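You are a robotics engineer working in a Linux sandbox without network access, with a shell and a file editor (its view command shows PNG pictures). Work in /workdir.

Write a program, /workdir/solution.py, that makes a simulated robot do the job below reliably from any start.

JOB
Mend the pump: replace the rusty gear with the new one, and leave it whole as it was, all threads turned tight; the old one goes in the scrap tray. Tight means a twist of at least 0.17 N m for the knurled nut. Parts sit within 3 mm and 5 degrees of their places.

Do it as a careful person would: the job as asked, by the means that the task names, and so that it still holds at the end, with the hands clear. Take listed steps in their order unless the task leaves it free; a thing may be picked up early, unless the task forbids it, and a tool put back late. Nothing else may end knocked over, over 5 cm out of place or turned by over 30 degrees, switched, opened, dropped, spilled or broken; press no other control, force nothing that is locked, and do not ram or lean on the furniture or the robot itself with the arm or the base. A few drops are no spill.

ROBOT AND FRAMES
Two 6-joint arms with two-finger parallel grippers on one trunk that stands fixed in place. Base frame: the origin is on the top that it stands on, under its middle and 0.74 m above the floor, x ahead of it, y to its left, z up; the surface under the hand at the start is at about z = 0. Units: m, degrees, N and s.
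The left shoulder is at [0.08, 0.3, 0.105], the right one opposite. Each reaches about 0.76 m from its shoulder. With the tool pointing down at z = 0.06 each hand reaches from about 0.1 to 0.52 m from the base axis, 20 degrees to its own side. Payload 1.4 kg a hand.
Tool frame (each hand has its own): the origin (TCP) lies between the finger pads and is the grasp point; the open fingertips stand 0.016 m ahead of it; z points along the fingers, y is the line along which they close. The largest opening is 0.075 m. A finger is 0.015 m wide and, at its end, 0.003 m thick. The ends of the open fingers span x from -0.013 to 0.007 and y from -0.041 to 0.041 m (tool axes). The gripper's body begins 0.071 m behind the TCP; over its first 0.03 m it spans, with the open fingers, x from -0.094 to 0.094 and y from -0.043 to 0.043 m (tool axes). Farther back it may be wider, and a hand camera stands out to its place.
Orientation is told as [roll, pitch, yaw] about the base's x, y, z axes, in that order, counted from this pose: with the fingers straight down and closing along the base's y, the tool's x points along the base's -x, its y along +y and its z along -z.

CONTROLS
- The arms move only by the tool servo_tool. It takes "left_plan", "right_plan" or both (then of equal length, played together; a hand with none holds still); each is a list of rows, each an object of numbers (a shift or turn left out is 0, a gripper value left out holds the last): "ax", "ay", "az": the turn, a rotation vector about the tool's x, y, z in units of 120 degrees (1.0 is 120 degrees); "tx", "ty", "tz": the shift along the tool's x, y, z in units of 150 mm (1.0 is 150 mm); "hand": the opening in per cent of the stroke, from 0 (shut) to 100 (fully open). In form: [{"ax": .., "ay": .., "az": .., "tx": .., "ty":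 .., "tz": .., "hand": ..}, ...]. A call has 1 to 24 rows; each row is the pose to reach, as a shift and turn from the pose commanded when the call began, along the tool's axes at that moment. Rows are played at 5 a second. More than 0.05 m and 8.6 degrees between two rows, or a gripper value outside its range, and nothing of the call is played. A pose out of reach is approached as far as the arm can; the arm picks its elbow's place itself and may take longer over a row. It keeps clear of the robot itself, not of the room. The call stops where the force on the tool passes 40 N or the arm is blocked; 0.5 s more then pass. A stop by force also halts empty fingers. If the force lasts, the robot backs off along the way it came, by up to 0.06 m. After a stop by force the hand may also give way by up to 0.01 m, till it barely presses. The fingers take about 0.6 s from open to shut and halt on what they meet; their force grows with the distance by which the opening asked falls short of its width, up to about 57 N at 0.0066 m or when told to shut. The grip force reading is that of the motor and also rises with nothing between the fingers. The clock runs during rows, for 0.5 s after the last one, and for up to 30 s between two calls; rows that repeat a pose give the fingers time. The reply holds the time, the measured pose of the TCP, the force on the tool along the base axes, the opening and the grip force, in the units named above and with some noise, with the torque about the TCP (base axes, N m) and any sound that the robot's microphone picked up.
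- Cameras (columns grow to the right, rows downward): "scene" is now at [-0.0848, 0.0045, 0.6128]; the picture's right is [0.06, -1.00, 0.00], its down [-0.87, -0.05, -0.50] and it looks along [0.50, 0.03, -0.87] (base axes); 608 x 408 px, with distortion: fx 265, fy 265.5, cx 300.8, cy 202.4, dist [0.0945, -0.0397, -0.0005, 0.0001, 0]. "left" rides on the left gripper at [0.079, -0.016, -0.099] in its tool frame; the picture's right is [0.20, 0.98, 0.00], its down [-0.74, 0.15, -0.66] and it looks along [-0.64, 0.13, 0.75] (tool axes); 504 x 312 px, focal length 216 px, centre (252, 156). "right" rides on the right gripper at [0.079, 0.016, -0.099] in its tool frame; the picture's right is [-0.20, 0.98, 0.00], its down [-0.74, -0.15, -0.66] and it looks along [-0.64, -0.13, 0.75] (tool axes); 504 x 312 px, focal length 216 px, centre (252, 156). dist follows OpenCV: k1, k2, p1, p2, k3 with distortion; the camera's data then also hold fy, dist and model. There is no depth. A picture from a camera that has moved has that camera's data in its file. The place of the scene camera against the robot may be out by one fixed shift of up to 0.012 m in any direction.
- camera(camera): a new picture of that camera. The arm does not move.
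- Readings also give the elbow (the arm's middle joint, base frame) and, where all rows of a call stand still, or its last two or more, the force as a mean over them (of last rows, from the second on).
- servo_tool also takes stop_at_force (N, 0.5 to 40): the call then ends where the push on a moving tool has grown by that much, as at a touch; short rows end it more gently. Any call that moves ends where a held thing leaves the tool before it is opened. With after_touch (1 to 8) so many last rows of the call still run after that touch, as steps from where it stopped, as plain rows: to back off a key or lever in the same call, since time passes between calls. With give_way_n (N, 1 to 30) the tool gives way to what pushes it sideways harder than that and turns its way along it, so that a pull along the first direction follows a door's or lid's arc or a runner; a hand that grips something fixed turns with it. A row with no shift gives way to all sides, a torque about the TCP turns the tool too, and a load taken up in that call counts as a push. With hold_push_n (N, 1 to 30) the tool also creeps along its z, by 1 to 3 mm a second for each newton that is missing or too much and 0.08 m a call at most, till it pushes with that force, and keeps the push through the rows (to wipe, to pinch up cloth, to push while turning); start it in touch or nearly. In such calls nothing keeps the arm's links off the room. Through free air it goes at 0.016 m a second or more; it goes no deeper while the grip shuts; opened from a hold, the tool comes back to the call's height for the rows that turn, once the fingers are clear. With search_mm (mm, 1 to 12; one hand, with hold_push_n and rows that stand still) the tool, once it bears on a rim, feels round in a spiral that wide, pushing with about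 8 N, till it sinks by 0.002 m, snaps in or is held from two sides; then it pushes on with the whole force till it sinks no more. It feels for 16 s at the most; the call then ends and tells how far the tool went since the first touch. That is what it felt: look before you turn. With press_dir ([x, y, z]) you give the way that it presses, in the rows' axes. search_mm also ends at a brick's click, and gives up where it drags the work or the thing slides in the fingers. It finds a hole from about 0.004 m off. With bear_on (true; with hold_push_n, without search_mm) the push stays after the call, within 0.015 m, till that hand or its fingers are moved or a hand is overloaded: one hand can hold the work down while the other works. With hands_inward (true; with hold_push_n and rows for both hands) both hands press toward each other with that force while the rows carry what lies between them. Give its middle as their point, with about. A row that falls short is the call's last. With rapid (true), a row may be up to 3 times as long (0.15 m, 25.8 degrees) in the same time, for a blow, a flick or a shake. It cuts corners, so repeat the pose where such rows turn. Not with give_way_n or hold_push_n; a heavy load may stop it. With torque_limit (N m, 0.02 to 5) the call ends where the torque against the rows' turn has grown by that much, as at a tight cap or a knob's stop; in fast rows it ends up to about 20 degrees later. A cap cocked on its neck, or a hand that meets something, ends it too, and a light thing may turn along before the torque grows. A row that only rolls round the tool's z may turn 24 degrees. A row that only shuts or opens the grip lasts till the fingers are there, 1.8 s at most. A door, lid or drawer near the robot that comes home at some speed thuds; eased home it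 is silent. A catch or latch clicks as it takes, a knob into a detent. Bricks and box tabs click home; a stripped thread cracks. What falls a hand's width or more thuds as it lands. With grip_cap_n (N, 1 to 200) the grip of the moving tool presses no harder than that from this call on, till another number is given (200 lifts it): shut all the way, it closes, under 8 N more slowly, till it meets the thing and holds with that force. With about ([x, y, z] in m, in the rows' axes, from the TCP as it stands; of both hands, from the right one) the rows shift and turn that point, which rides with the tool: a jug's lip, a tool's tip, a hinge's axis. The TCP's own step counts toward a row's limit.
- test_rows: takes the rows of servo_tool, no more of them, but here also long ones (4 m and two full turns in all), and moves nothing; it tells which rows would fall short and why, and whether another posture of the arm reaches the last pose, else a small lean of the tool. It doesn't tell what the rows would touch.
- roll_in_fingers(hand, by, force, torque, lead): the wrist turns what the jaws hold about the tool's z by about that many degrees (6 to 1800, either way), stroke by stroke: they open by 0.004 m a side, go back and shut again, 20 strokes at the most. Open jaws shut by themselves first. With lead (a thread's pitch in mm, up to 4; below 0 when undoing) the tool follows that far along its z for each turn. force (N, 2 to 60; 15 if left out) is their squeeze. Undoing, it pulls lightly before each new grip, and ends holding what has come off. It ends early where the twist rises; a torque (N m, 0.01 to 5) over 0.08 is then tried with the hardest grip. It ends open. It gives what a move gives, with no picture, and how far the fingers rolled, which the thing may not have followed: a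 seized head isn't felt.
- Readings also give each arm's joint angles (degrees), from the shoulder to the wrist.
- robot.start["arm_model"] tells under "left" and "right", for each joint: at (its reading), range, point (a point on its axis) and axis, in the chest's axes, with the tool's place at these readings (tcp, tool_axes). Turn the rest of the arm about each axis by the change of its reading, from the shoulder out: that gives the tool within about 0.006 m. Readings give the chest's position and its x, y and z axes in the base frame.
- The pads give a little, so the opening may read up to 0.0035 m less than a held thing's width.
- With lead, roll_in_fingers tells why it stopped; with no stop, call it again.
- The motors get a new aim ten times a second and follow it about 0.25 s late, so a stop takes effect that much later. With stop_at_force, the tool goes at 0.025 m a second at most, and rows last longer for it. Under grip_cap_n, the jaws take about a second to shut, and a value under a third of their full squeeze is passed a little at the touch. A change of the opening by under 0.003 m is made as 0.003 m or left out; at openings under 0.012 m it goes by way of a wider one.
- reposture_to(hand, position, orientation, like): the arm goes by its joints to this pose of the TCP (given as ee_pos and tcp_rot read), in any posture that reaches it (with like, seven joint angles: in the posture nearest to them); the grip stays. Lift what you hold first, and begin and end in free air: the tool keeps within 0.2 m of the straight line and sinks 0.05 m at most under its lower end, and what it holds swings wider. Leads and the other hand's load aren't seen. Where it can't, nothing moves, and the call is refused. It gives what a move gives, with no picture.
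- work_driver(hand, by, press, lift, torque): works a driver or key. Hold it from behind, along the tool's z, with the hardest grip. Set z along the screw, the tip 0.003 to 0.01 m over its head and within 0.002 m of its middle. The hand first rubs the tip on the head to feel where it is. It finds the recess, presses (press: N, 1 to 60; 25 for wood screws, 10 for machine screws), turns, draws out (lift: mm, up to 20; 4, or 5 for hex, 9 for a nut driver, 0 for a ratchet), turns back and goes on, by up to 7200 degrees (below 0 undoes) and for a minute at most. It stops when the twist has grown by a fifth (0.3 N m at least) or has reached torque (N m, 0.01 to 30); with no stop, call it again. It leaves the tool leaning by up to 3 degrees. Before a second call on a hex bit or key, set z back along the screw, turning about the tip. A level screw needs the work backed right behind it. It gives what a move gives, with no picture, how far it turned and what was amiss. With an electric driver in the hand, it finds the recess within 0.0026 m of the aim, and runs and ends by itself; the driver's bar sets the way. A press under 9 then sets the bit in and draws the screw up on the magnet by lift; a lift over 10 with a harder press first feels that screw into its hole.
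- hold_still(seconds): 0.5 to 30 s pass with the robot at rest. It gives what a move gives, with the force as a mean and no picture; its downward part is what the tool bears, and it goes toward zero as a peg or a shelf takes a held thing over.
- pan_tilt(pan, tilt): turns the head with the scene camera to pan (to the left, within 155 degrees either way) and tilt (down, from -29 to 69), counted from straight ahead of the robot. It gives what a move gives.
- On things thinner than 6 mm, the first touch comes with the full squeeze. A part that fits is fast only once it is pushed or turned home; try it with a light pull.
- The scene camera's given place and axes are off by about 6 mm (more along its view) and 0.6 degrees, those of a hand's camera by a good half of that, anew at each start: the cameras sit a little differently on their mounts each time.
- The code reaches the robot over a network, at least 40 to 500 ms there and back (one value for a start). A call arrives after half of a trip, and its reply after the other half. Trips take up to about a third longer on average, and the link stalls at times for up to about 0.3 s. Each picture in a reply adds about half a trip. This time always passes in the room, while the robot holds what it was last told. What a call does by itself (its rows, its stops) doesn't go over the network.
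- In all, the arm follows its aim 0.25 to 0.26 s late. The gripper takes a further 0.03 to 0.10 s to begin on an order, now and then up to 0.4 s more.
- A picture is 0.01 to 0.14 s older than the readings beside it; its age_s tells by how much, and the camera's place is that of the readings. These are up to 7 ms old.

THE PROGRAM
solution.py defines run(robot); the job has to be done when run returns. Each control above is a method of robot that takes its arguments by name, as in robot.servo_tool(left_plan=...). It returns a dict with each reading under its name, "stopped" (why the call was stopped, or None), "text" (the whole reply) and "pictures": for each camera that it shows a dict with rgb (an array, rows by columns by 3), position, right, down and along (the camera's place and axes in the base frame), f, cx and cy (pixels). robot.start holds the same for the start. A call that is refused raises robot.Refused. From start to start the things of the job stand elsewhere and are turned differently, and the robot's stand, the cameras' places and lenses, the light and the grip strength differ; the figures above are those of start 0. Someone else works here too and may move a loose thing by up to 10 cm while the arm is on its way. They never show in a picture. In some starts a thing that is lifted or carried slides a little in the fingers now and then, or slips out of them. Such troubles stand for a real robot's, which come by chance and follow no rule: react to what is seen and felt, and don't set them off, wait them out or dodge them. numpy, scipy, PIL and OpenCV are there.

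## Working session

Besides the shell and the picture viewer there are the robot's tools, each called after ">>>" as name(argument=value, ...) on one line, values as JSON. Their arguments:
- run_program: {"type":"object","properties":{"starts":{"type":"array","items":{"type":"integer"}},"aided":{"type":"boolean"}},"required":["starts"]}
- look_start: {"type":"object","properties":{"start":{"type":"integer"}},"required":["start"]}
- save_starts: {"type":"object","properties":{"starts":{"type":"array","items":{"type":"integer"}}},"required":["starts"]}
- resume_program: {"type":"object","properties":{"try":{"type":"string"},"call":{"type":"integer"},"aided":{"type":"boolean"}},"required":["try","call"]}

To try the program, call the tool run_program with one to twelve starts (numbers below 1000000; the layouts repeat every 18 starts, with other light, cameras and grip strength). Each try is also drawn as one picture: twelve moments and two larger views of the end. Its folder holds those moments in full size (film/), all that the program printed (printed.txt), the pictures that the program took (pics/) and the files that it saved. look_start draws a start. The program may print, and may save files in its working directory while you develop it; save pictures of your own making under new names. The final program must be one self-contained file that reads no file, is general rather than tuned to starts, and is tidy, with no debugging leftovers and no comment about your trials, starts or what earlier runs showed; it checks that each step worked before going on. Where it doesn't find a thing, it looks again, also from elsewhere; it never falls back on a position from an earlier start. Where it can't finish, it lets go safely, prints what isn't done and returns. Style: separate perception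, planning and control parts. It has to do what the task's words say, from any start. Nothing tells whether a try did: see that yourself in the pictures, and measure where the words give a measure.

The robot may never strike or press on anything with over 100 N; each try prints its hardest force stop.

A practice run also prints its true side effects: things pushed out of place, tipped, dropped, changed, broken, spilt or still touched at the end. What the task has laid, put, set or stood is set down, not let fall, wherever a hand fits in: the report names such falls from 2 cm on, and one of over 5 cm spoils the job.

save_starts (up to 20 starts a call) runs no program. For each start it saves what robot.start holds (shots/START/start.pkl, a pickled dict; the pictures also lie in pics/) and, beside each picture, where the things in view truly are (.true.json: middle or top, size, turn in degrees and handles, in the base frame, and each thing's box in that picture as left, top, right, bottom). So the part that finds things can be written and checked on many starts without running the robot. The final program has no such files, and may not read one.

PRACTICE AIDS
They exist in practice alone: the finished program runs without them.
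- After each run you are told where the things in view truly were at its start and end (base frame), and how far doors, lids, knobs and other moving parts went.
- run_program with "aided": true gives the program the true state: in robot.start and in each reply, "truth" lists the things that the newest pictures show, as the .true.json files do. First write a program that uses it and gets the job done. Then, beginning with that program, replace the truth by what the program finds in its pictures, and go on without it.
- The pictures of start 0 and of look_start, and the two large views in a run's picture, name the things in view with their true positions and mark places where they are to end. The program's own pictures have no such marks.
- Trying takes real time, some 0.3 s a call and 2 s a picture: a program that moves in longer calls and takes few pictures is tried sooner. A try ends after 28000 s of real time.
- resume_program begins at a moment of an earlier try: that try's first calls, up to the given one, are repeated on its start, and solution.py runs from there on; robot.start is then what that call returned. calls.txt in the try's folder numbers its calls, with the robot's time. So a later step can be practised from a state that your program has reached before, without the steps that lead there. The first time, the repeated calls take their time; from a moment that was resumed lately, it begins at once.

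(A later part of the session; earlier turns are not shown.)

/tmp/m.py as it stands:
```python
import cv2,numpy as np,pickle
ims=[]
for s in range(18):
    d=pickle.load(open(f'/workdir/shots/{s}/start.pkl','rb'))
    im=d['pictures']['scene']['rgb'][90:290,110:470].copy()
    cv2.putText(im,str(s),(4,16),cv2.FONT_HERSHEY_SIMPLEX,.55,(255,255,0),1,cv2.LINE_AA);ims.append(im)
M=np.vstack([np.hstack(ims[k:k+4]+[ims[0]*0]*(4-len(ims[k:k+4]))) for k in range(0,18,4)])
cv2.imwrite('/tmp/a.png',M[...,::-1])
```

```bash
cd /workdir; grep -E "^(40[0-9]|41[0-9]|42[0-3]) " runs/030_start25/log.txt | cut -c1-190 | grep -v "in hand" | head -50; grep -m1 "leaflet" runs/030_start25/log.txt; grep -B1 -A1 -E "blocked" runs/030_start{25,28,30,31}/log.txt | grep -E "blocked" | cut -c1-120; grep -B3 "blocked" runs/030_start{25,28,30,31}/log.txt | grep "held at" | cut -c1-160
```

```text
400 travelled 8 rows [ 1.97 -1.14  1.45  0.   -0.37  0.04]
401    hunt view 0.71 T:(151,-83,0 y-80 t90) (208,19,0 y91 t0)
401    CLOSE first nut 1.51 [145.72 -84.12  14.27] 90.06 98.11
401 grip first nut pinch 0 lean 57.06 tool tilt 33.0 heading -170.5 o 40.5
402 travelled 17 rows [-0.14 -0.7   0.83 -0.27 -0.05 -0.05]
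403    spot first nut fallen 0.71 [130.9  -84.18  14.43  98.12  91.64] [-3.03  1.91  0.16  0.17  1.64 -0.43] T:(151,-83,0 y-80 t90) (208,19,0 y91 t0)
405    spot first nut fallen 0.71 [130.34 -84.75  15.04  98.1   91.58] [-0.57 -0.57  0.6   0.04 -0.05  0.38] T:(151,-83,0 y-80 t90) (208,19,0 y91 t0)
407    settled [ 0.87 -0.01  0.23 -0.12  0.   -0.15] 1
408 at grip [ 0.65 -0.76 -0.07 -0.05 -0.07 -0.01]
409 closed on first nut 23.6 50.4
411    held at [-155.24 -232.89   23.77] 92.17 hold [-14.02   0.23  18.43] T:(150,-80,8 y-80 t90) (208,19,0 y91 t0)
411 parking first nut [298.5   -4.07   2.3 ] tilt 15.32 lean 57.32
413 travelled 40 rows [-0.6  -0.45  1.42 -0.27  0.92  0.16]
414    held at [  14.69 -155.69   29.65] 14.99 hold [-13.64   0.2   18.61] T:(306,-8,29 y126 t15) (208,19,0 y91 t0)
418 lowered [ 0.31 -1.73 -1.29 -0.27 -0.19 -0.11] [ 0.7 -1.5  3.3] -7.5
422    spot first nut  0.79 [299.56  -5.52   0.59 -54.1    0.08] [ 0.19  0.78  0.84 -0.    0.08 -0.14] T:(308,-8,0 y126 t0) (208,19,0 y91 t0)
422 grip first nut pinch 0 lean 0.0 tool tilt 0.0 heading -53.96 o 40.5
423 travelled 13 rows [-0.03 -1.05  1.79 -0.42 -0.25 -0.29]
11 leaflet [424.66 291.54   2.  ] True
runs/030_start25/log.txt:193 blocked [ 1.99 -0.28 18.77  0.05 -0.08  0.13]
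runs/030_start25/log.txt:228 blocked [-0.03 -0.12 10.78  0.08 -0.15  0.09]
runs/030_start25/log.txt:235 blocked [-0.23 -0.02 10.7   0.17 -0.09 -0.24]
runs/030_start25/log.txt:270 blocked [ 1.17 -1.27 21.94  0.02 -0.59  0.3 ]
runs/030_start28/log.txt:221 blocked [ 1.51 -0.69 25.22 -0.73 -0.63  0.52]
runs/030_start30/log.txt:390 blocked [ 1.61 -0.5  41.75 -0.43 -0.15 -0.06]
runs/030_start31/log.txt:219 blocked [ 0.63 -0.21 11.03 -1.1  -0.26  0.21]
runs/030_start31/log.txt:250 blocked [-0.69  1.75 21.78  0.47  0.07 -0.12]
runs/030_start25/log.txt-193    held at [  1.74 -15.74  44.81] 0.15 hold [ 0.43  0.02 38.15] T:(292,135,46 y-179 t0)
runs/030_start25/log.txt-228    held at [-0.51 -0.38 56.6 ] 0.22 hold [-0.09  0.12 10.58] T:(290,150,58 y-89 t1)
runs/030_start25/log.txt-235    held at [ 0.06 -0.87 55.89] 0.14 hold [-0.07  0.13 10.55] T:(290,151,58 y-90 t1)
runs/030_start25/log.txt-270    held at [ 1.44 -1.46 72.37] 0.54 hold [-3.69  0.18 19.2 ] T:(291,149,74 y-90 t0)
runs/030_start28/log.txt-221    held at [ 1.31 -1.42 70.32] 1.08 hold [-0.11  0.12  9.42] T:(341,150,72 y-89 t1)
runs/030_start30/log.txt-390    held at [ 1.18 -0.63 92.67] 0.39 hold [-3.93  0.11 19.53] T:(341,50,91 y-90 t1)
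runs/030_start31/log.txt-219    held at [ 0.26 -0.59 57.12] 1.28 hold [-1.54  0.14 10.43] T:(340,150,58 y-90 t1)
runs/030_start31/log.txt-250    held at [-1.15  0.73 71.4 ] 0.25 hold [-4.18  0.05 19.76] T:(339,152,74 y-90 t0)
```

```bash
cd /workdir && wc -l src/*.py && cat dev/build.sh dev/m.py
```

```text
   115 src/a_math.py
   147 src/b_shapes.py
   321 src/c_models.py
   232 src/d_view.py
   179 src/d_z_find.py
   192 src/d_z_lying.py
   129 src/e_arm.py
   190 src/f_hand.py
   258 src/g_plan.py
   119 src/h1_carrier.py
   216 src/h2_scout.py
   126 src/h3_handler.py
   285 src/h4_mechanic.py
    69 src/i_job.py
  2578 total
#!/bin/bash
cd /workdir; cat src/*.py dev/rec.py dev/hooks.py "$@" > solution.py; python3 -c "import ast;ast.parse(open('solution.py').read())"
def main(robot):
    seed = int(abs(robot.start['left_force'][0] * 1e3 + robot.start['left_ee_pos'][2] * 1e6))
    DROPS.update(chance=0.2, left=3, rng=np.random.default_rng(seed))
    play(robot, Job(robot))
```

```bash
cd /workdir && cat src/a_math.py src/b_shapes.py src/c_models.py
```

```text
import itertools
from collections import Counter, namedtuple
from contextlib import suppress
from functools import cached_property, lru_cache, partial

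import cv2
import numpy as np
from scipy.spatial.transform import Rotation

MM = 0.001
DEG = np.pi / 180
UP = np.array([0.0, 0.0, 1.0])


# ======================================================================================
# Poses (4 x 4 matrices)
# ======================================================================================

def pose(position=(0, 0, 0), rotation=None):
    T = np.eye(4)
    T[:3, 3] = position
    if rotation is not None:
        T[:3, :3] = rotation
    return T


def turn(vector):
    return cv2.Rodrigues(np.asarray(vector, float))[0]


def turn_vector(rotation):
    return Rotation.from_matrix(rotation).as_rotvec()


def spin(angle):
    """Pose that only turns about z."""
    return pose(rotation=turn([0, 0, angle]))


def inv(T):
    return pose(-T[:3, :3].T @ T[:3, 3], T[:3, :3].T)


def apply(T, points):
    return np.asarray(points, float) @ T[:3, :3].T + T[:3, 3]


def twist_pose(twist):
    return pose(twist[:3], turn(twist[3:]))


def gap(A, B):
    """Shift and turn (in the common frame's axes) that lead from pose A to pose B."""
    return np.r_[B[:3, 3] - A[:3, 3], turn_vector(B[:3, :3] @ A[:3, :3].T)]


def moved(T, shift=(0, 0, 0), by=(0, 0, 0)):
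    """The pose shifted, and turned about its own origin, in the common frame's axes."""
    return pose(T[:3, 3] + shift, turn(by) @ T[:3, :3])


def yaw_of(T):
    return np.arctan2(T[1, 0] - T[0, 1], T[0, 0] + T[1, 1])


def tilt_of(T):
    return np.arccos(np.clip(T[2, 2], -1, 1))


def level(T, height=None):
    """The pose without its tilt, and at this height if one is given."""
    return pose([*T[:2, 3], T[2, 3] if height is None else height]) @ spin(yaw_of(T))


def wrap(angle, period=2 * np.pi):
    return (angle + period / 2) % period - period / 2


def norm(vector):
    return float(np.linalg.norm(vector))


def is_near(A, B, distance, angle):
    change = gap(A, B)
    return norm(change[:3]) < distance and norm(change[3:]) < angle


def angle_between(first, second):
    return np.arccos(np.clip(first @ second, -1, 1))


def unit(vectors):
    return vectors / np.maximum(np.linalg.norm(vectors, axis=-1, keepdims=True), 1e-12)


TOOL_DOWN = np.diag([-1.0, 1.0, -1.0])


def pointing_down(position, yaw, pitch=0.0):
    """A tool pose with the fingers down, turned about the vertical and pitched about their closing line."""
    return pose(position, turn(UP * yaw) @ TOOL_DOWN @ turn([0, pitch, 0]))


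def heading(tool):
    return yaw_of(tool[:3, :3] @ TOOL_DOWN)


def backed(tool, distance):
    return tool @ pose([0, 0, -distance])


def read_pose(reply, side):
    """A hand's pose as its readings give it."""
    turned = Rotation.from_euler('xyz', reply[side + '_tcp_rot'], degrees=True).as_matrix()
    return pose(reply[side + '_ee_pos'], turned @ TOOL_DOWN)


# ======================================================================================
# Perception: shapes made of lofts, whose edges can be looked for in a picture
# ======================================================================================

def circle(radius, sides=24, centre=(0, 0), phase=0.0):
    angle = phase + np.arange(sides) * 2 * np.pi / sides
    return np.c_[np.cos(angle), np.sin(angle)] * radius + centre


def rounded(discs, steps=4):
    """Convex outline drawn round discs (x, y, radius) that are listed anticlockwise."""
    discs = np.array(discs, float)
    step = np.roll(discs, -1, 0) - discs
    leave = np.arctan2(step[:, 1], step[:, 0]) - np.arccos(-step[:, 2] / np.hypot(step[:, 0], step[:, 1]))
    points = []
    for (x, y, radius), first, last in zip(discs, np.roll(leave, 1), leave):
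        angle = first + np.linspace(0, (last - first) % (2 * np.pi), steps + 1)
        points.append(np.c_[x + radius * np.cos(angle), y + radius * np.sin(angle)])
    return np.vstack(points)


def box(half_x, half_y, centre=(0, 0)):
    return np.array([(half_x, -half_y), (half_x, half_y), (-half_x, half_y), (-half_x, -half_y)]) + centre


def toothed(teeth, flank):
    """Outline of a wheel with a tooth on +x; flank lists (radius, half width) from root to tip."""
    flank = np.array(flank, float)
    half = np.arcsin(flank[:, 1] / flank[:, 0])
    angle = (np.arange(teeth)[:, None] * 2 * np.pi / teeth + np.r_[-half, half[::-1]]).ravel()
    radius = np.tile(np.r_[flank[:, 0], flank[::-1, 0]], teeth)
    return np.c_[np.cos(angle), np.sin(angle)] * radius[:, None]


class Loft:
    """A solid between rings of corners (in mm). `show` names the edges worth looking for:
    t(op), b(ottom), s(ides). A hole only has the rim of its top; `hides` solids block the view."""

    def __init__(self, rings, show='tbs', hides=True, hole=False, weight=1.0):
        self.rings = np.array(rings, float) * MM
        self.show, self.hides, self.hole, self.weight = show, hides and not hole, hole, weight

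    def at(self, T):
        return Loft(apply(T, self.rings) / MM, self.show, self.hides, self.hole, self.weight)

    def faces(self):
        low, high = self.rings[:-1], self.rings[1:]
        sides = unit(np.cross(np.roll(high, -1, 1) - low, high - np.roll(low, -1, 1)))
        caps = [unit(np.cross(ring, np.roll(ring, -1, 0)).sum(0)) for ring in self.rings[[0, -1]]]
        return sides, -caps[0], caps[1]

    def planes(self):
        sides, bottom, top = self.faces()
        normals = np.vstack([sides.reshape(-1, 3), bottom, top])
        return np.c_[normals, -(self.rings.reshape(-1, 3) @ normals.T).max(0)]

    def edges(self):
        """Rows of: both ends, and the normals of the two faces that meet there."""
        sides, bottom, top = self.faces()
        rings, count, rows = self.rings, self.rings.shape[1], []
        for letter, ring, side, cap in (('b', rings[0], sides[0], bottom), ('t', rings[-1], sides[-1], top)):
            if letter in self.show:
                rows.append(np.c_[ring, np.roll(ring, -1, 0), -side if self.hole else side, np.tile(cap, (count, 1))])
        if 's' in self.show:
            rows += [np.c_[rings[k], rings[k + 1], sides[k], np.roll(sides[k], 1, 0)] for k in range(len(sides))]
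        return np.vstack(rows) if rows else np.zeros((0, 12))


def prism(outline, bottom, top, **options):
    return Loft([np.c_[outline, np.full(len(outline), z)] for z in (bottom, top)], **options)


def hole(outline, top, **options):
    return prism(outline, top - 1, top, show='t', hole=True, **options)


def pipe(outline, first_x, last_x, **options):
    """A prism along x with an outline in (y, z)."""
    return Loft([np.c_[np.full(len(outline), x), outline] for x in (first_x, last_x)], **options)


class Shape:
    """A rigid body: points along its edges, and the convex solids that hide what is behind them."""

    def __init__(self, lofts, spacing=1.5 * MM):
        self.lofts = lofts
        edges = [loft.edges() for loft in lofts]
        weight = np.concatenate([np.full(len(rows), loft.weight) for rows, loft in zip(edges, lofts)])
        edges = np.vstack(edges)
        run = edges[:, 3:6] - edges[:, :3]
        length = np.linalg.norm(run, axis=1)
        counts = np.ceil(length / spacing).astype(int)
        owner = np.repeat(np.arange(len(edges)), counts)
        share = np.concatenate([(np.arange(n) + 0.5) / max(n, 1) for n in counts])
        self.points = edges[owner, :3] + run[owner] * share[:, None]
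        self.steps = run[owner] / counts[owner, None]
        self.faces = edges[owner, 6:].reshape(-1, 2, 3)
        self.crease = np.einsum('ij,ij->i', self.faces[:, 0], self.faces[:, 1]) < 0.7
        self.weights = weight[owner]
        self.corners = np.vstack([loft.rings.reshape(-1, 3) for loft in lofts])
        self.bounds = self.corners.min(0), self.corners.max(0)
        self.solids = []
        for loft in lofts:
            if loft.hides:
                corners = loft.rings.reshape(-1, 3)
                middle = (corners.min(0) + corners.max(0)) / 2
                self.solids.append((loft.planes(), middle, np.linalg.norm(corners - middle, axis=1).max()))

    @cached_property
    def skin(self):
        """Points on all of its edges, for keeping clear of other bodies."""
        points = Shape([Loft(loft.rings / MM) for loft in self.lofts if not loft.hole], 4 * MM).points
        return points[np.unique(np.round(points / (3 * MM)), axis=0, return_index=True)[1]]

    def distances(self, points):
        """About how far each point (in the shape's frame) is from its solids."""
        return np.min([(points @ planes[:, :3].T + planes[:, 3]).max(1) for planes, _, _ in self.solids], 0)

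    def distance(self, points, limit):
        """About how near the points (in the shape's frame) come to its solids, `limit` at most."""
        points = points[((points > self.bounds[0] - max(limit, 0)) & (points < self.bounds[1] + max(limit, 0))).all(1)]
        if not len(points):
            return limit
        for planes, middle, radius in self.solids:
            near = points[((points - middle) ** 2).sum(1) < (radius + max(limit, 0)) ** 2]
            if len(near):
                limit = min(limit, (near @ planes[:, :3].T + planes[:, 3]).max(1).min())
        return limit

    def hides(self, eye, points, grow):
        """Which points (in the shape's frame) can't be seen from the eye, the solids grown by so much."""
        hidden = np.zeros(len(points), bool)
        rays = points - eye
        ways = unit(rays)
        for planes, middle, radius in self.solids:
            along = ways @ (middle - eye)
            near = np.flatnonzero(~hidden & (norm(middle - eye) ** 2 - along ** 2 < (radius + abs(grow)) ** 2))
            if len(near):
                slope = rays[near] @ planes[:, :3].T
                slope[np.abs(slope) < 1e-12] = 1e-12
                crossing = (grow - planes[:, 3] - planes[:, :3] @ eye) / slope
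                enter = np.where(slope < 0, crossing, 0).max(1)
                leave = np.where(slope > 0, crossing, 1).min(1)
                hidden[near] = (enter < np.minimum(leave, 1))
        return hidden


# ======================================================================================
# Perception: the things of the job (mm). A part's frame is at the middle of its underside;
# the pump's frame is on the bench under its middle, y toward the drive shaft.
# ======================================================================================

def lozenge(half_width, shoulder, shoulder_radius, end, end_radius):
    x = half_width - shoulder_radius
    return rounded([(x, -shoulder, shoulder_radius), (x, shoulder, shoulder_radius), (0, end, end_radius),
                    (-x, shoulder, shoulder_radius), (-x, -shoulder, shoulder_radius), (0, -end, end_radius)], 5)


QUADRANTS = ((1, -1), (1, 1), (-1, 1), (-1, -1))
FOOT_Y = {'left': 0.3, 'right': -0.3}
STUD_Y, SHAFT_Y = 50.0, 15.0
BODY_OUTLINE = lozenge(25.1, 22.6, 19, 50.4, 13)
GEAR_OUTLINE = toothed(10, [(11.3, 2.4), (15, 2.25), (17.8, 0.85)])


def cavity_outline(radius):
    angle = np.linspace(-1, 1, 25)[:-1] * (np.pi - np.arccos(SHAFT_Y / radius))
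    half = np.c_[-radius * np.sin(angle), SHAFT_Y + radius * np.cos(angle)]
    return np.vstack([half, -half])


def housing_lofts():
    return [
        prism(rounded([(57 * a, 87.2 * b, 8) for a, b in QUADRANTS]), 0, 6.8),
        *[prism(circle(5.9, 6, (52.3 * a, 82.5 * b), np.pi / 2), 6.8, 10.5, show='t') for a, b in QUADRANTS],
        prism(box(39.9, 33.8), 6.8, 14),
        *[prism(circle(3.9, 6, (33.2 * a, 26.2 * b), np.pi / 2), 14, 16.8, show='t') for a, b in QUADRANTS],
        prism(BODY_OUTLINE, 6.8, 45.7, hides=False),
        prism(BODY_OUTLINE, 6.8, 44, show=''),
        hole(cavity_outline(18.2), 45.7),
        *[prism(circle(3.5, 16, (0, y)), 45.7, 73.2) for y in (STUD_Y, -STUD_Y)],
        prism(circle(5.9, 20, (0, SHAFT_Y)), 45.7, 75.5),
        prism(circle(4.7, 20, (0, SHAFT_Y)), 75.5, 84.3, show='ts'),
        pipe(circle(9, 16, (0, 26.2)), -40.2, 38.2, show='s'),
        pipe(circle(9.05, 6, (0, 26.2)), -48, -40.2),
        pipe(circle(9.7, 6, (0, 26.2)), 38.2, 44.7),
        pipe(circle(5, 12, (0, 26.2)), 44.7, 59.7)]


def teeth_lofts():
    return [prism(GEAR_OUTLINE, 0, 19.9, show='t', hides=False),
            prism(GEAR_OUTLINE, 0, 19.9, show='bs', hides=False, weight=0.5),
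            prism(circle(11.3, 10, phase=np.pi / 10), 0, 19.9, show=''),
            *[prism(GEAR_OUTLINE[6 * k:6 * k + 6], 0, 19.9, show='') for k in range(10)]]


def gear_lofts():
    return [*teeth_lofts(), prism(circle(5.9), 19.9, 33.2)]


def plate_lofts():
    return [prism(lozenge(28.2, 24.8, 7.7, 50.2, 13.3), 0, 4.6),
            *[hole(circle(radius, 20, (0, sign * y)), 4.6)
              for radius, y in ((4.5, STUD_Y), (6.2, SHAFT_Y)) for sign in (1, -1)]]


def cover_lofts():
    return [prism(BODY_OUTLINE, 0, 9.6),
            prism(circle(11.9, 24, (0, SHAFT_Y)), 9.6, 21.5),
            prism(circle(9, 24, (0, -SHAFT_Y)), 9.6, 15.5),
            hole(circle(6, 20, (0, SHAFT_Y)), 21.5),
            *[hole(circle(4.3, 20, (0, y)), 9.6) for y in (STUD_Y, -STUD_Y)]]


def nut_lofts():
    return [prism(circle(8.7), 0, 12.4, show='bs'), prism(circle(12.95, 32), 12.4, 23.9), hole(circle(4.1, 16), 23.9)]


def sprocket_lofts():
    return [prism(circle(10.65), 0, 10.2),
            hole(circle(5, 20), 10.2),
            prism(toothed(12, [(13.9, 2.6), (17.75, 0.9)]), 3, 6.9, show='t', hides=False),
            prism(circle(14.5, 12), 3, 6.6, show='')]


def rest_lofts():
    return [prism(box(80.2, 55.2), 0, 6.7), *[prism(box(76, 3.8, (0, y)), 6.7, 17) for y in (32.3, -32.3)]]


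def tray_lofts():
    walls = [box(75, 1.5, (0, 58.5 * sign)) for sign in (1, -1)] + [box(1.5, 60, (73.5 * sign, 0)) for sign in (1, -1)]
    return [prism(box(75, 60), 0, 30, hides=False), hole(box(72, 57), 30), *[prism(wall, 0, 30, show='') for wall in walls]]


TRAY_FLOOR = Shape([prism(box(72, 57), 0, 4)], 20 * MM)


def leaflet_lofts():
    """The leaflet's stand; its frame is at the middle of its front foot, x toward its back."""
    return [Loft([np.c_[box(97, 211, (97, 0)), np.zeros(4)], np.c_[box(5, 211, (130, 0)), np.full(4, 265)]])]


def finger_lofts(sign):
    """A finger whose pad is at y = 0 of the tool frame; sections are (z, back x, front x, inner y, outer y)."""
    sections = [(16, -3.6, 6.3, 0.1, 2.8), (8.65, -10, 6.7, -0.1, 3.9), (-11.15, -27.4, 7.1, 0.7, 7.1),
                (-49.3, -59.6, 8.4, 2.6, 21.7), (-65, -55, 8, 4, 25)]
    rings = []
    for z, back, front, inner, outer in sections:
        low, high = sorted((sign * inner, sign * outer))
        rings.append([(front, low, z), (front, high, z), (back, high, z), (back, low, z)])
    return [Loft([rings[k + 1], rings[k]], show=show) for k, show in enumerate(('ts', 's', 's', ''))]


def placed(lofts, T):
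    return [loft.at(T) for loft in lofts]


PALM = [prism(box(52, 68, (-41, 0)), -110, -63, show=''),
        prism(box(96, 44), -135, -100, show='', hides=False),
        prism(box(17, 35, (79, 0)), -116, -82, show='', hides=False)]


@lru_cache(maxsize=64)
def gripper_shape(opening):
    return Shape([*placed(finger_lofts(-1), pose([0, -opening / 2, 0])),
                  *placed(finger_lofts(1), pose([0, opening / 2, 0])), *PALM])


def limb(first, last, radius):
    """A rough round bar between two points (all in m)."""
    run = np.asarray(last) - first
    axis = np.cross(UP, unit(run))
    T = pose(first, turn(unit(axis) * np.arctan2(norm(axis), unit(run)[2])))
    return prism(circle(radius / MM, 8), -0.6 * radius / MM, (norm(run) + 0.6 * radius) / MM).at(T)


def robot_shape(reply, sides):
    """The robot's mast, its arms' feet, and these arms as far as their grippers, in the base frame."""
    lofts = [prism(circle(55, 8), 0, 60), limb([0, 0, 0.06], [-0.1, 0, 0.4], 0.035)]
    for y in FOOT_Y.values():
        lofts += [prism(box(45, 105, (60, y / MM)), 0, 10), limb([0.06, y, 0], [0.06, y, 0.1], 0.06)]
    for side in sides:
        tool, elbow = read_pose(reply, side), reply[side + '_elbow']
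        wrist = apply(tool, [-0.044, 0, -0.2])
        lofts += [limb([0.08, FOOT_Y[side], 0.105], elbow, 0.045), limb(elbow, wrist, 0.055),
                  limb(wrist, apply(tool, [-0.044, 0, -0.1]), 0.06), prism(box(45, 50, (-25, 0)), -70, 20).at(tool)]
    return Shape(lofts, 20 * MM)


STEEL, RUST, BRASS, BLUE = (-0.17, -0.22), (0.2, 0), (0.04, 0.42), (-0.46, -0.5)
RED, TAN, WHITE = (0.72, -0.05), (0.02, 0.14), (-0.18, -0.25)


class Thing:
    """`tint` is its (red, yellow) against the bench's wood; it looks the same after a turn by `period` degrees; it
    counts as seen where a fit scores `good_fit`."""

    def __init__(self, name, lofts, tint, period=360, good_fit=0.33, spacing=1.5 * MM):
        self.name, self.lofts, self.period, self.good_fit = name, lofts, period * DEG, good_fit
        self.tint, self.is_steel = np.array(tint), tint == STEEL
        self.shape = Shape(lofts, spacing)
        corners = self.shape.corners
        self.half = np.abs(corners[:, :2]).max(0)
        self.radius, self.height = np.hypot(*corners[:, :2].T).max(), corners[:, 2].max()
        self.middle = np.array([0, 0, self.height / 2])
        self.place = None
        self.fallen = False         # whether it may lie otherwise than upright
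        self.leads = []             # points (x, y) where it may be, before it has been seen

    def put_at(self, place):
        self.place = place if self.fallen and tilt_of(place) > 3 * DEG else level(place)

    def turned_like(self, place, other):
        """Of the poses that look the same as `place`, the one nearest to `other`."""
        yaw = yaw_of(inv(place) @ other)
        return place @ spin(yaw - wrap(yaw, self.period) if self.period else yaw)


class Pinch:
    """A way to hold a part (mm): the fingers close along its x (a round part's: any radius) or its z on a point
    where it is `width` wide, and which then lies `depth` ahead of the TCP."""

    def __init__(self, point, axis, width, depth):
        self.point, self.axis, self.width, self.depth = np.array(point) * MM, axis, width * MM, depth * MM
        self.wide, self.snug = self.width + 15 * MM, self.width + 9 * MM       # openings with much and with little room
        self.tcp = self.point + UP * self.depth                                # for a tool that points straight down

    def fits(self, opening):
        """Whether shut fingers that stand so far apart can be holding it."""
        return max(0.4 * MM, self.width - 5.5 * MM) < opening < self.width + 2 * MM


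class Part(Thing):
    """A part of the pump (mm and degrees). `seat` is its place there, which fits it again after a turn by `key`; it
    enters with its underside at the height `mouth`, in the first of its pinches, the tool best at the heading
    `approach`. Turned over about the height `waist` it looks much the same, and quite the same if `two_faced`.
    Lying any way up, it counts as found where `evidence` of its outline fits the pictures."""

    def __init__(self, name, lofts, tint, period, good_fit, evidence, seat, key, mouth, approach, pinches, waist,
                 two_faced=False):
        super().__init__(name, lofts, tint, period, good_fit)
        self.evidence = evidence * MM
        self.seat, self.key, self.mouth, self.approach = pose(np.array(seat) * MM), key * DEG, mouth * MM, approach * DEG
        self.pinches = [Pinch(*values) for values in pinches]
        self.pinch = self.pinches[0]
        self.turned_over = pose(UP * 2 * waist * MM, np.diag([-1.0, 1.0, -1.0]))
        self.is_round, self.two_faced = period < 90, two_faced
        self.mounted, self.rise = True, 0.0     # whether it is on its pins, and how far above its seat if not on it
        self.last_at = None                     # where its middle last was, while it has no place
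        self.misses = []                        # where the fingers did not find it

    def lose(self, place):
        self.mounted, self.fallen, self.place, self.last_at = False, True, None, apply(place, self.middle)
        self.key = min(self.key, self.period or self.key)

    @property
    def is_lost(self):
        return self.fallen and self.place is None

    def mount(self, rise, tilt=0.0):
        self.mounted, self.fallen, self.place = True, False, None
        self.rise = 0.0 if rise < 2 * MM and tilt < 3.5 * DEG else max(rise, 2 * MM)


def gear(name, tint):
    pinches = [((0, 0, 27), 'x', 12, 10.5), ((0, 0, 10), 'x', 35, 7), ((0, 0, 16.6), 'z', 33.2, 7)]
    return Part(name, gear_lofts(), tint, period=36, good_fit=0.34, evidence=85, seat=(0, -SHAFT_Y, 26), key=36,
                mouth=46, approach=-36, pinches=pinches, waist=10)


def wear_plate():
    pinches = [((0, y, 2.3), 'x', 56.5, 7.5) for y in (0, 14, -14)]
    pinches += [((x, y, 2.3), 'z', 4.6, 8) for x, y in ((20, 0), (-20, 0), (0, 35), (0, -35))]
    return Part('wear plate', plate_lofts(), BRASS, period=180, good_fit=0.5, evidence=165, seat=(0, 0, 46), key=180,
                mouth=86, approach=-90, pinches=pinches, waist=2.3, two_faced=True)


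def cover():
    pinches = [((0, y, 5), 'x', 50.5, 13.8) for y in (3, 14, -14)]
    pinches += [((x, y, 4.8), 'z', 9.6, 10) for x, y in ((19, 0), (-19, 0), (0, 42), (0, -42))]
    return Part('cover', cover_lofts(), BLUE, period=360, good_fit=0.45, evidence=165, seat=(0, 0, 51), key=360,
                mouth=86, approach=-90, pinches=pinches, waist=4.8)


def nut(name, y):
    pinches = [((0, 0, 18), 'x', 25.5, 10), ((0, 0, 6), 'x', 17.4, 10), ((0, 0, 12), 'z', 23.9, 7)]
    return Part(name, nut_lofts(), STEEL, period=0, good_fit=0.48, evidence=34, seat=(0, y, 61), key=15,
                mouth=73.5, approach=60, pinches=pinches, waist=18.15)


def sprocket():
    pinches = [((0, 0, 5), 'x', 34.5, 11), ((0, 0, 5.1), 'z', 10.2, 7)]
    return Part('sprocket', sprocket_lofts(), STEEL, period=30, good_fit=0.35, evidence=46, seat=(0, SHAFT_Y, 74), key=360,
                mouth=86, approach=-90, pinches=pinches, waist=5.1, two_faced=True)


SPROCKET_HUB = Pinch((0, 0, 8.6), 'x', 21.3, 14.6)      # the fingertips stand on the teeth, so they cannot slide down


class Bench:
    """What is known to stand where. A part is mounted in the pump, or has a place, or is in the hand or lost."""

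    def __init__(self):
        self.old_gear, self.new_gear = gear('rusty gear', RUST), gear('new gear', STEEL)
        self.plate, self.cover, self.sprocket = wear_plate(), cover(), sprocket()
        self.nuts = [nut('first nut', STUD_Y), nut('second nut', -STUD_Y)]
        self.parts = [self.old_gear, self.new_gear, self.plate, self.cover, *self.nuts, self.sprocket]
        self.new_gear.mounted = False
        self.shapes = {}
        self.pump = Thing('pump', self.pump_shape().lofts, BLUE)
        self.pump_mean = None       # the pump's pose over all sightings; pump.place is that of the latest
        self.drive_gear = Thing('drive gear', teeth_lofts(), STEEL, 36)
        self.tray = Thing('scrap tray', tray_lofts(), RED, 180, 0.38, 3 * MM)
        self.rest = Thing('ribbed rest', rest_lofts(), TAN, 180, 0.35, 3 * MM)
        self.leaflet = Thing('leaflet', leaflet_lofts(), WHITE, spacing=20 * MM)
        self.robot = []
        self.shunned = []           # points (x, y) where a part could not be set down

    def pump_shape(self, without=None):
        """The housing with what is mounted on it."""
        parts = [part for part in self.parts[2:] if part.mounted and part is not without]
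        key = tuple(part.name for part in parts)
        if key not in self.shapes:
            self.shapes[key] = Shape(housing_lofts() + [loft for part in parts for loft in placed(part.lofts, part.seat)])
        return self.shapes[key]

    def loose_things(self, without=None):
        return [thing for thing in (self.tray, self.rest, *(part for part in self.parts if not part.mounted))
                if thing.place is not None and thing is not without]

    def loose_parts(self, without=None):
        return [thing for thing in self.loose_things(without) if thing in self.parts]

    def supports(self, without=None):
        """(shape, pose) of everything on which a part could lie."""
        pump = [] if self.pump.place is None or without is self.pump else [(self.pump_shape(without), self.pump.place)]
        return pump + [(thing.shape, thing.place) for thing in self.loose_things(without)]

    def walls(self):
        return self.robot + ([] if self.leaflet.place is None else [(self.leaflet.shape, self.leaflet.place)])

    def bodies(self, without=None):
        """(shape, pose) of everything that is in the way."""
        return self.supports(without) + self.walls()

    def adopt(self, part, place):
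        """Notes where a lost part has been found, which may be on its own pins."""
        seat = self.pump.place @ part.seat
        error = gap(seat, part.turned_like(place, seat))
        if (norm(error[:2]) < 3.5 * MM and -4 * MM < error[2] < part.mouth - part.seat[2, 3]
                and norm(error[3:5]) < 8 * DEG and (part.is_round or abs(error[5]) < 5 * DEG)):
            part.mount(error[2], norm(error[3:5]))
        else:
            part.put_at(place)

    def lies_on_pump(self, part):
        if part.place is None:
            return False
        x, y, z = np.abs(apply(inv(self.pump.place) @ part.place, part.shape.skin)).T / MM
        return bool(((x < 50) & (y < 90) & (z > 35)).any())

    def in_tray(self, part):
        if part.place is None or self.tray.place is None:
            return False
        middle = apply(inv(self.tray.place) @ part.place, part.middle)
        return bool((np.abs(middle) < (*(self.tray.half - 10 * MM), self.tray.height)).all())
```

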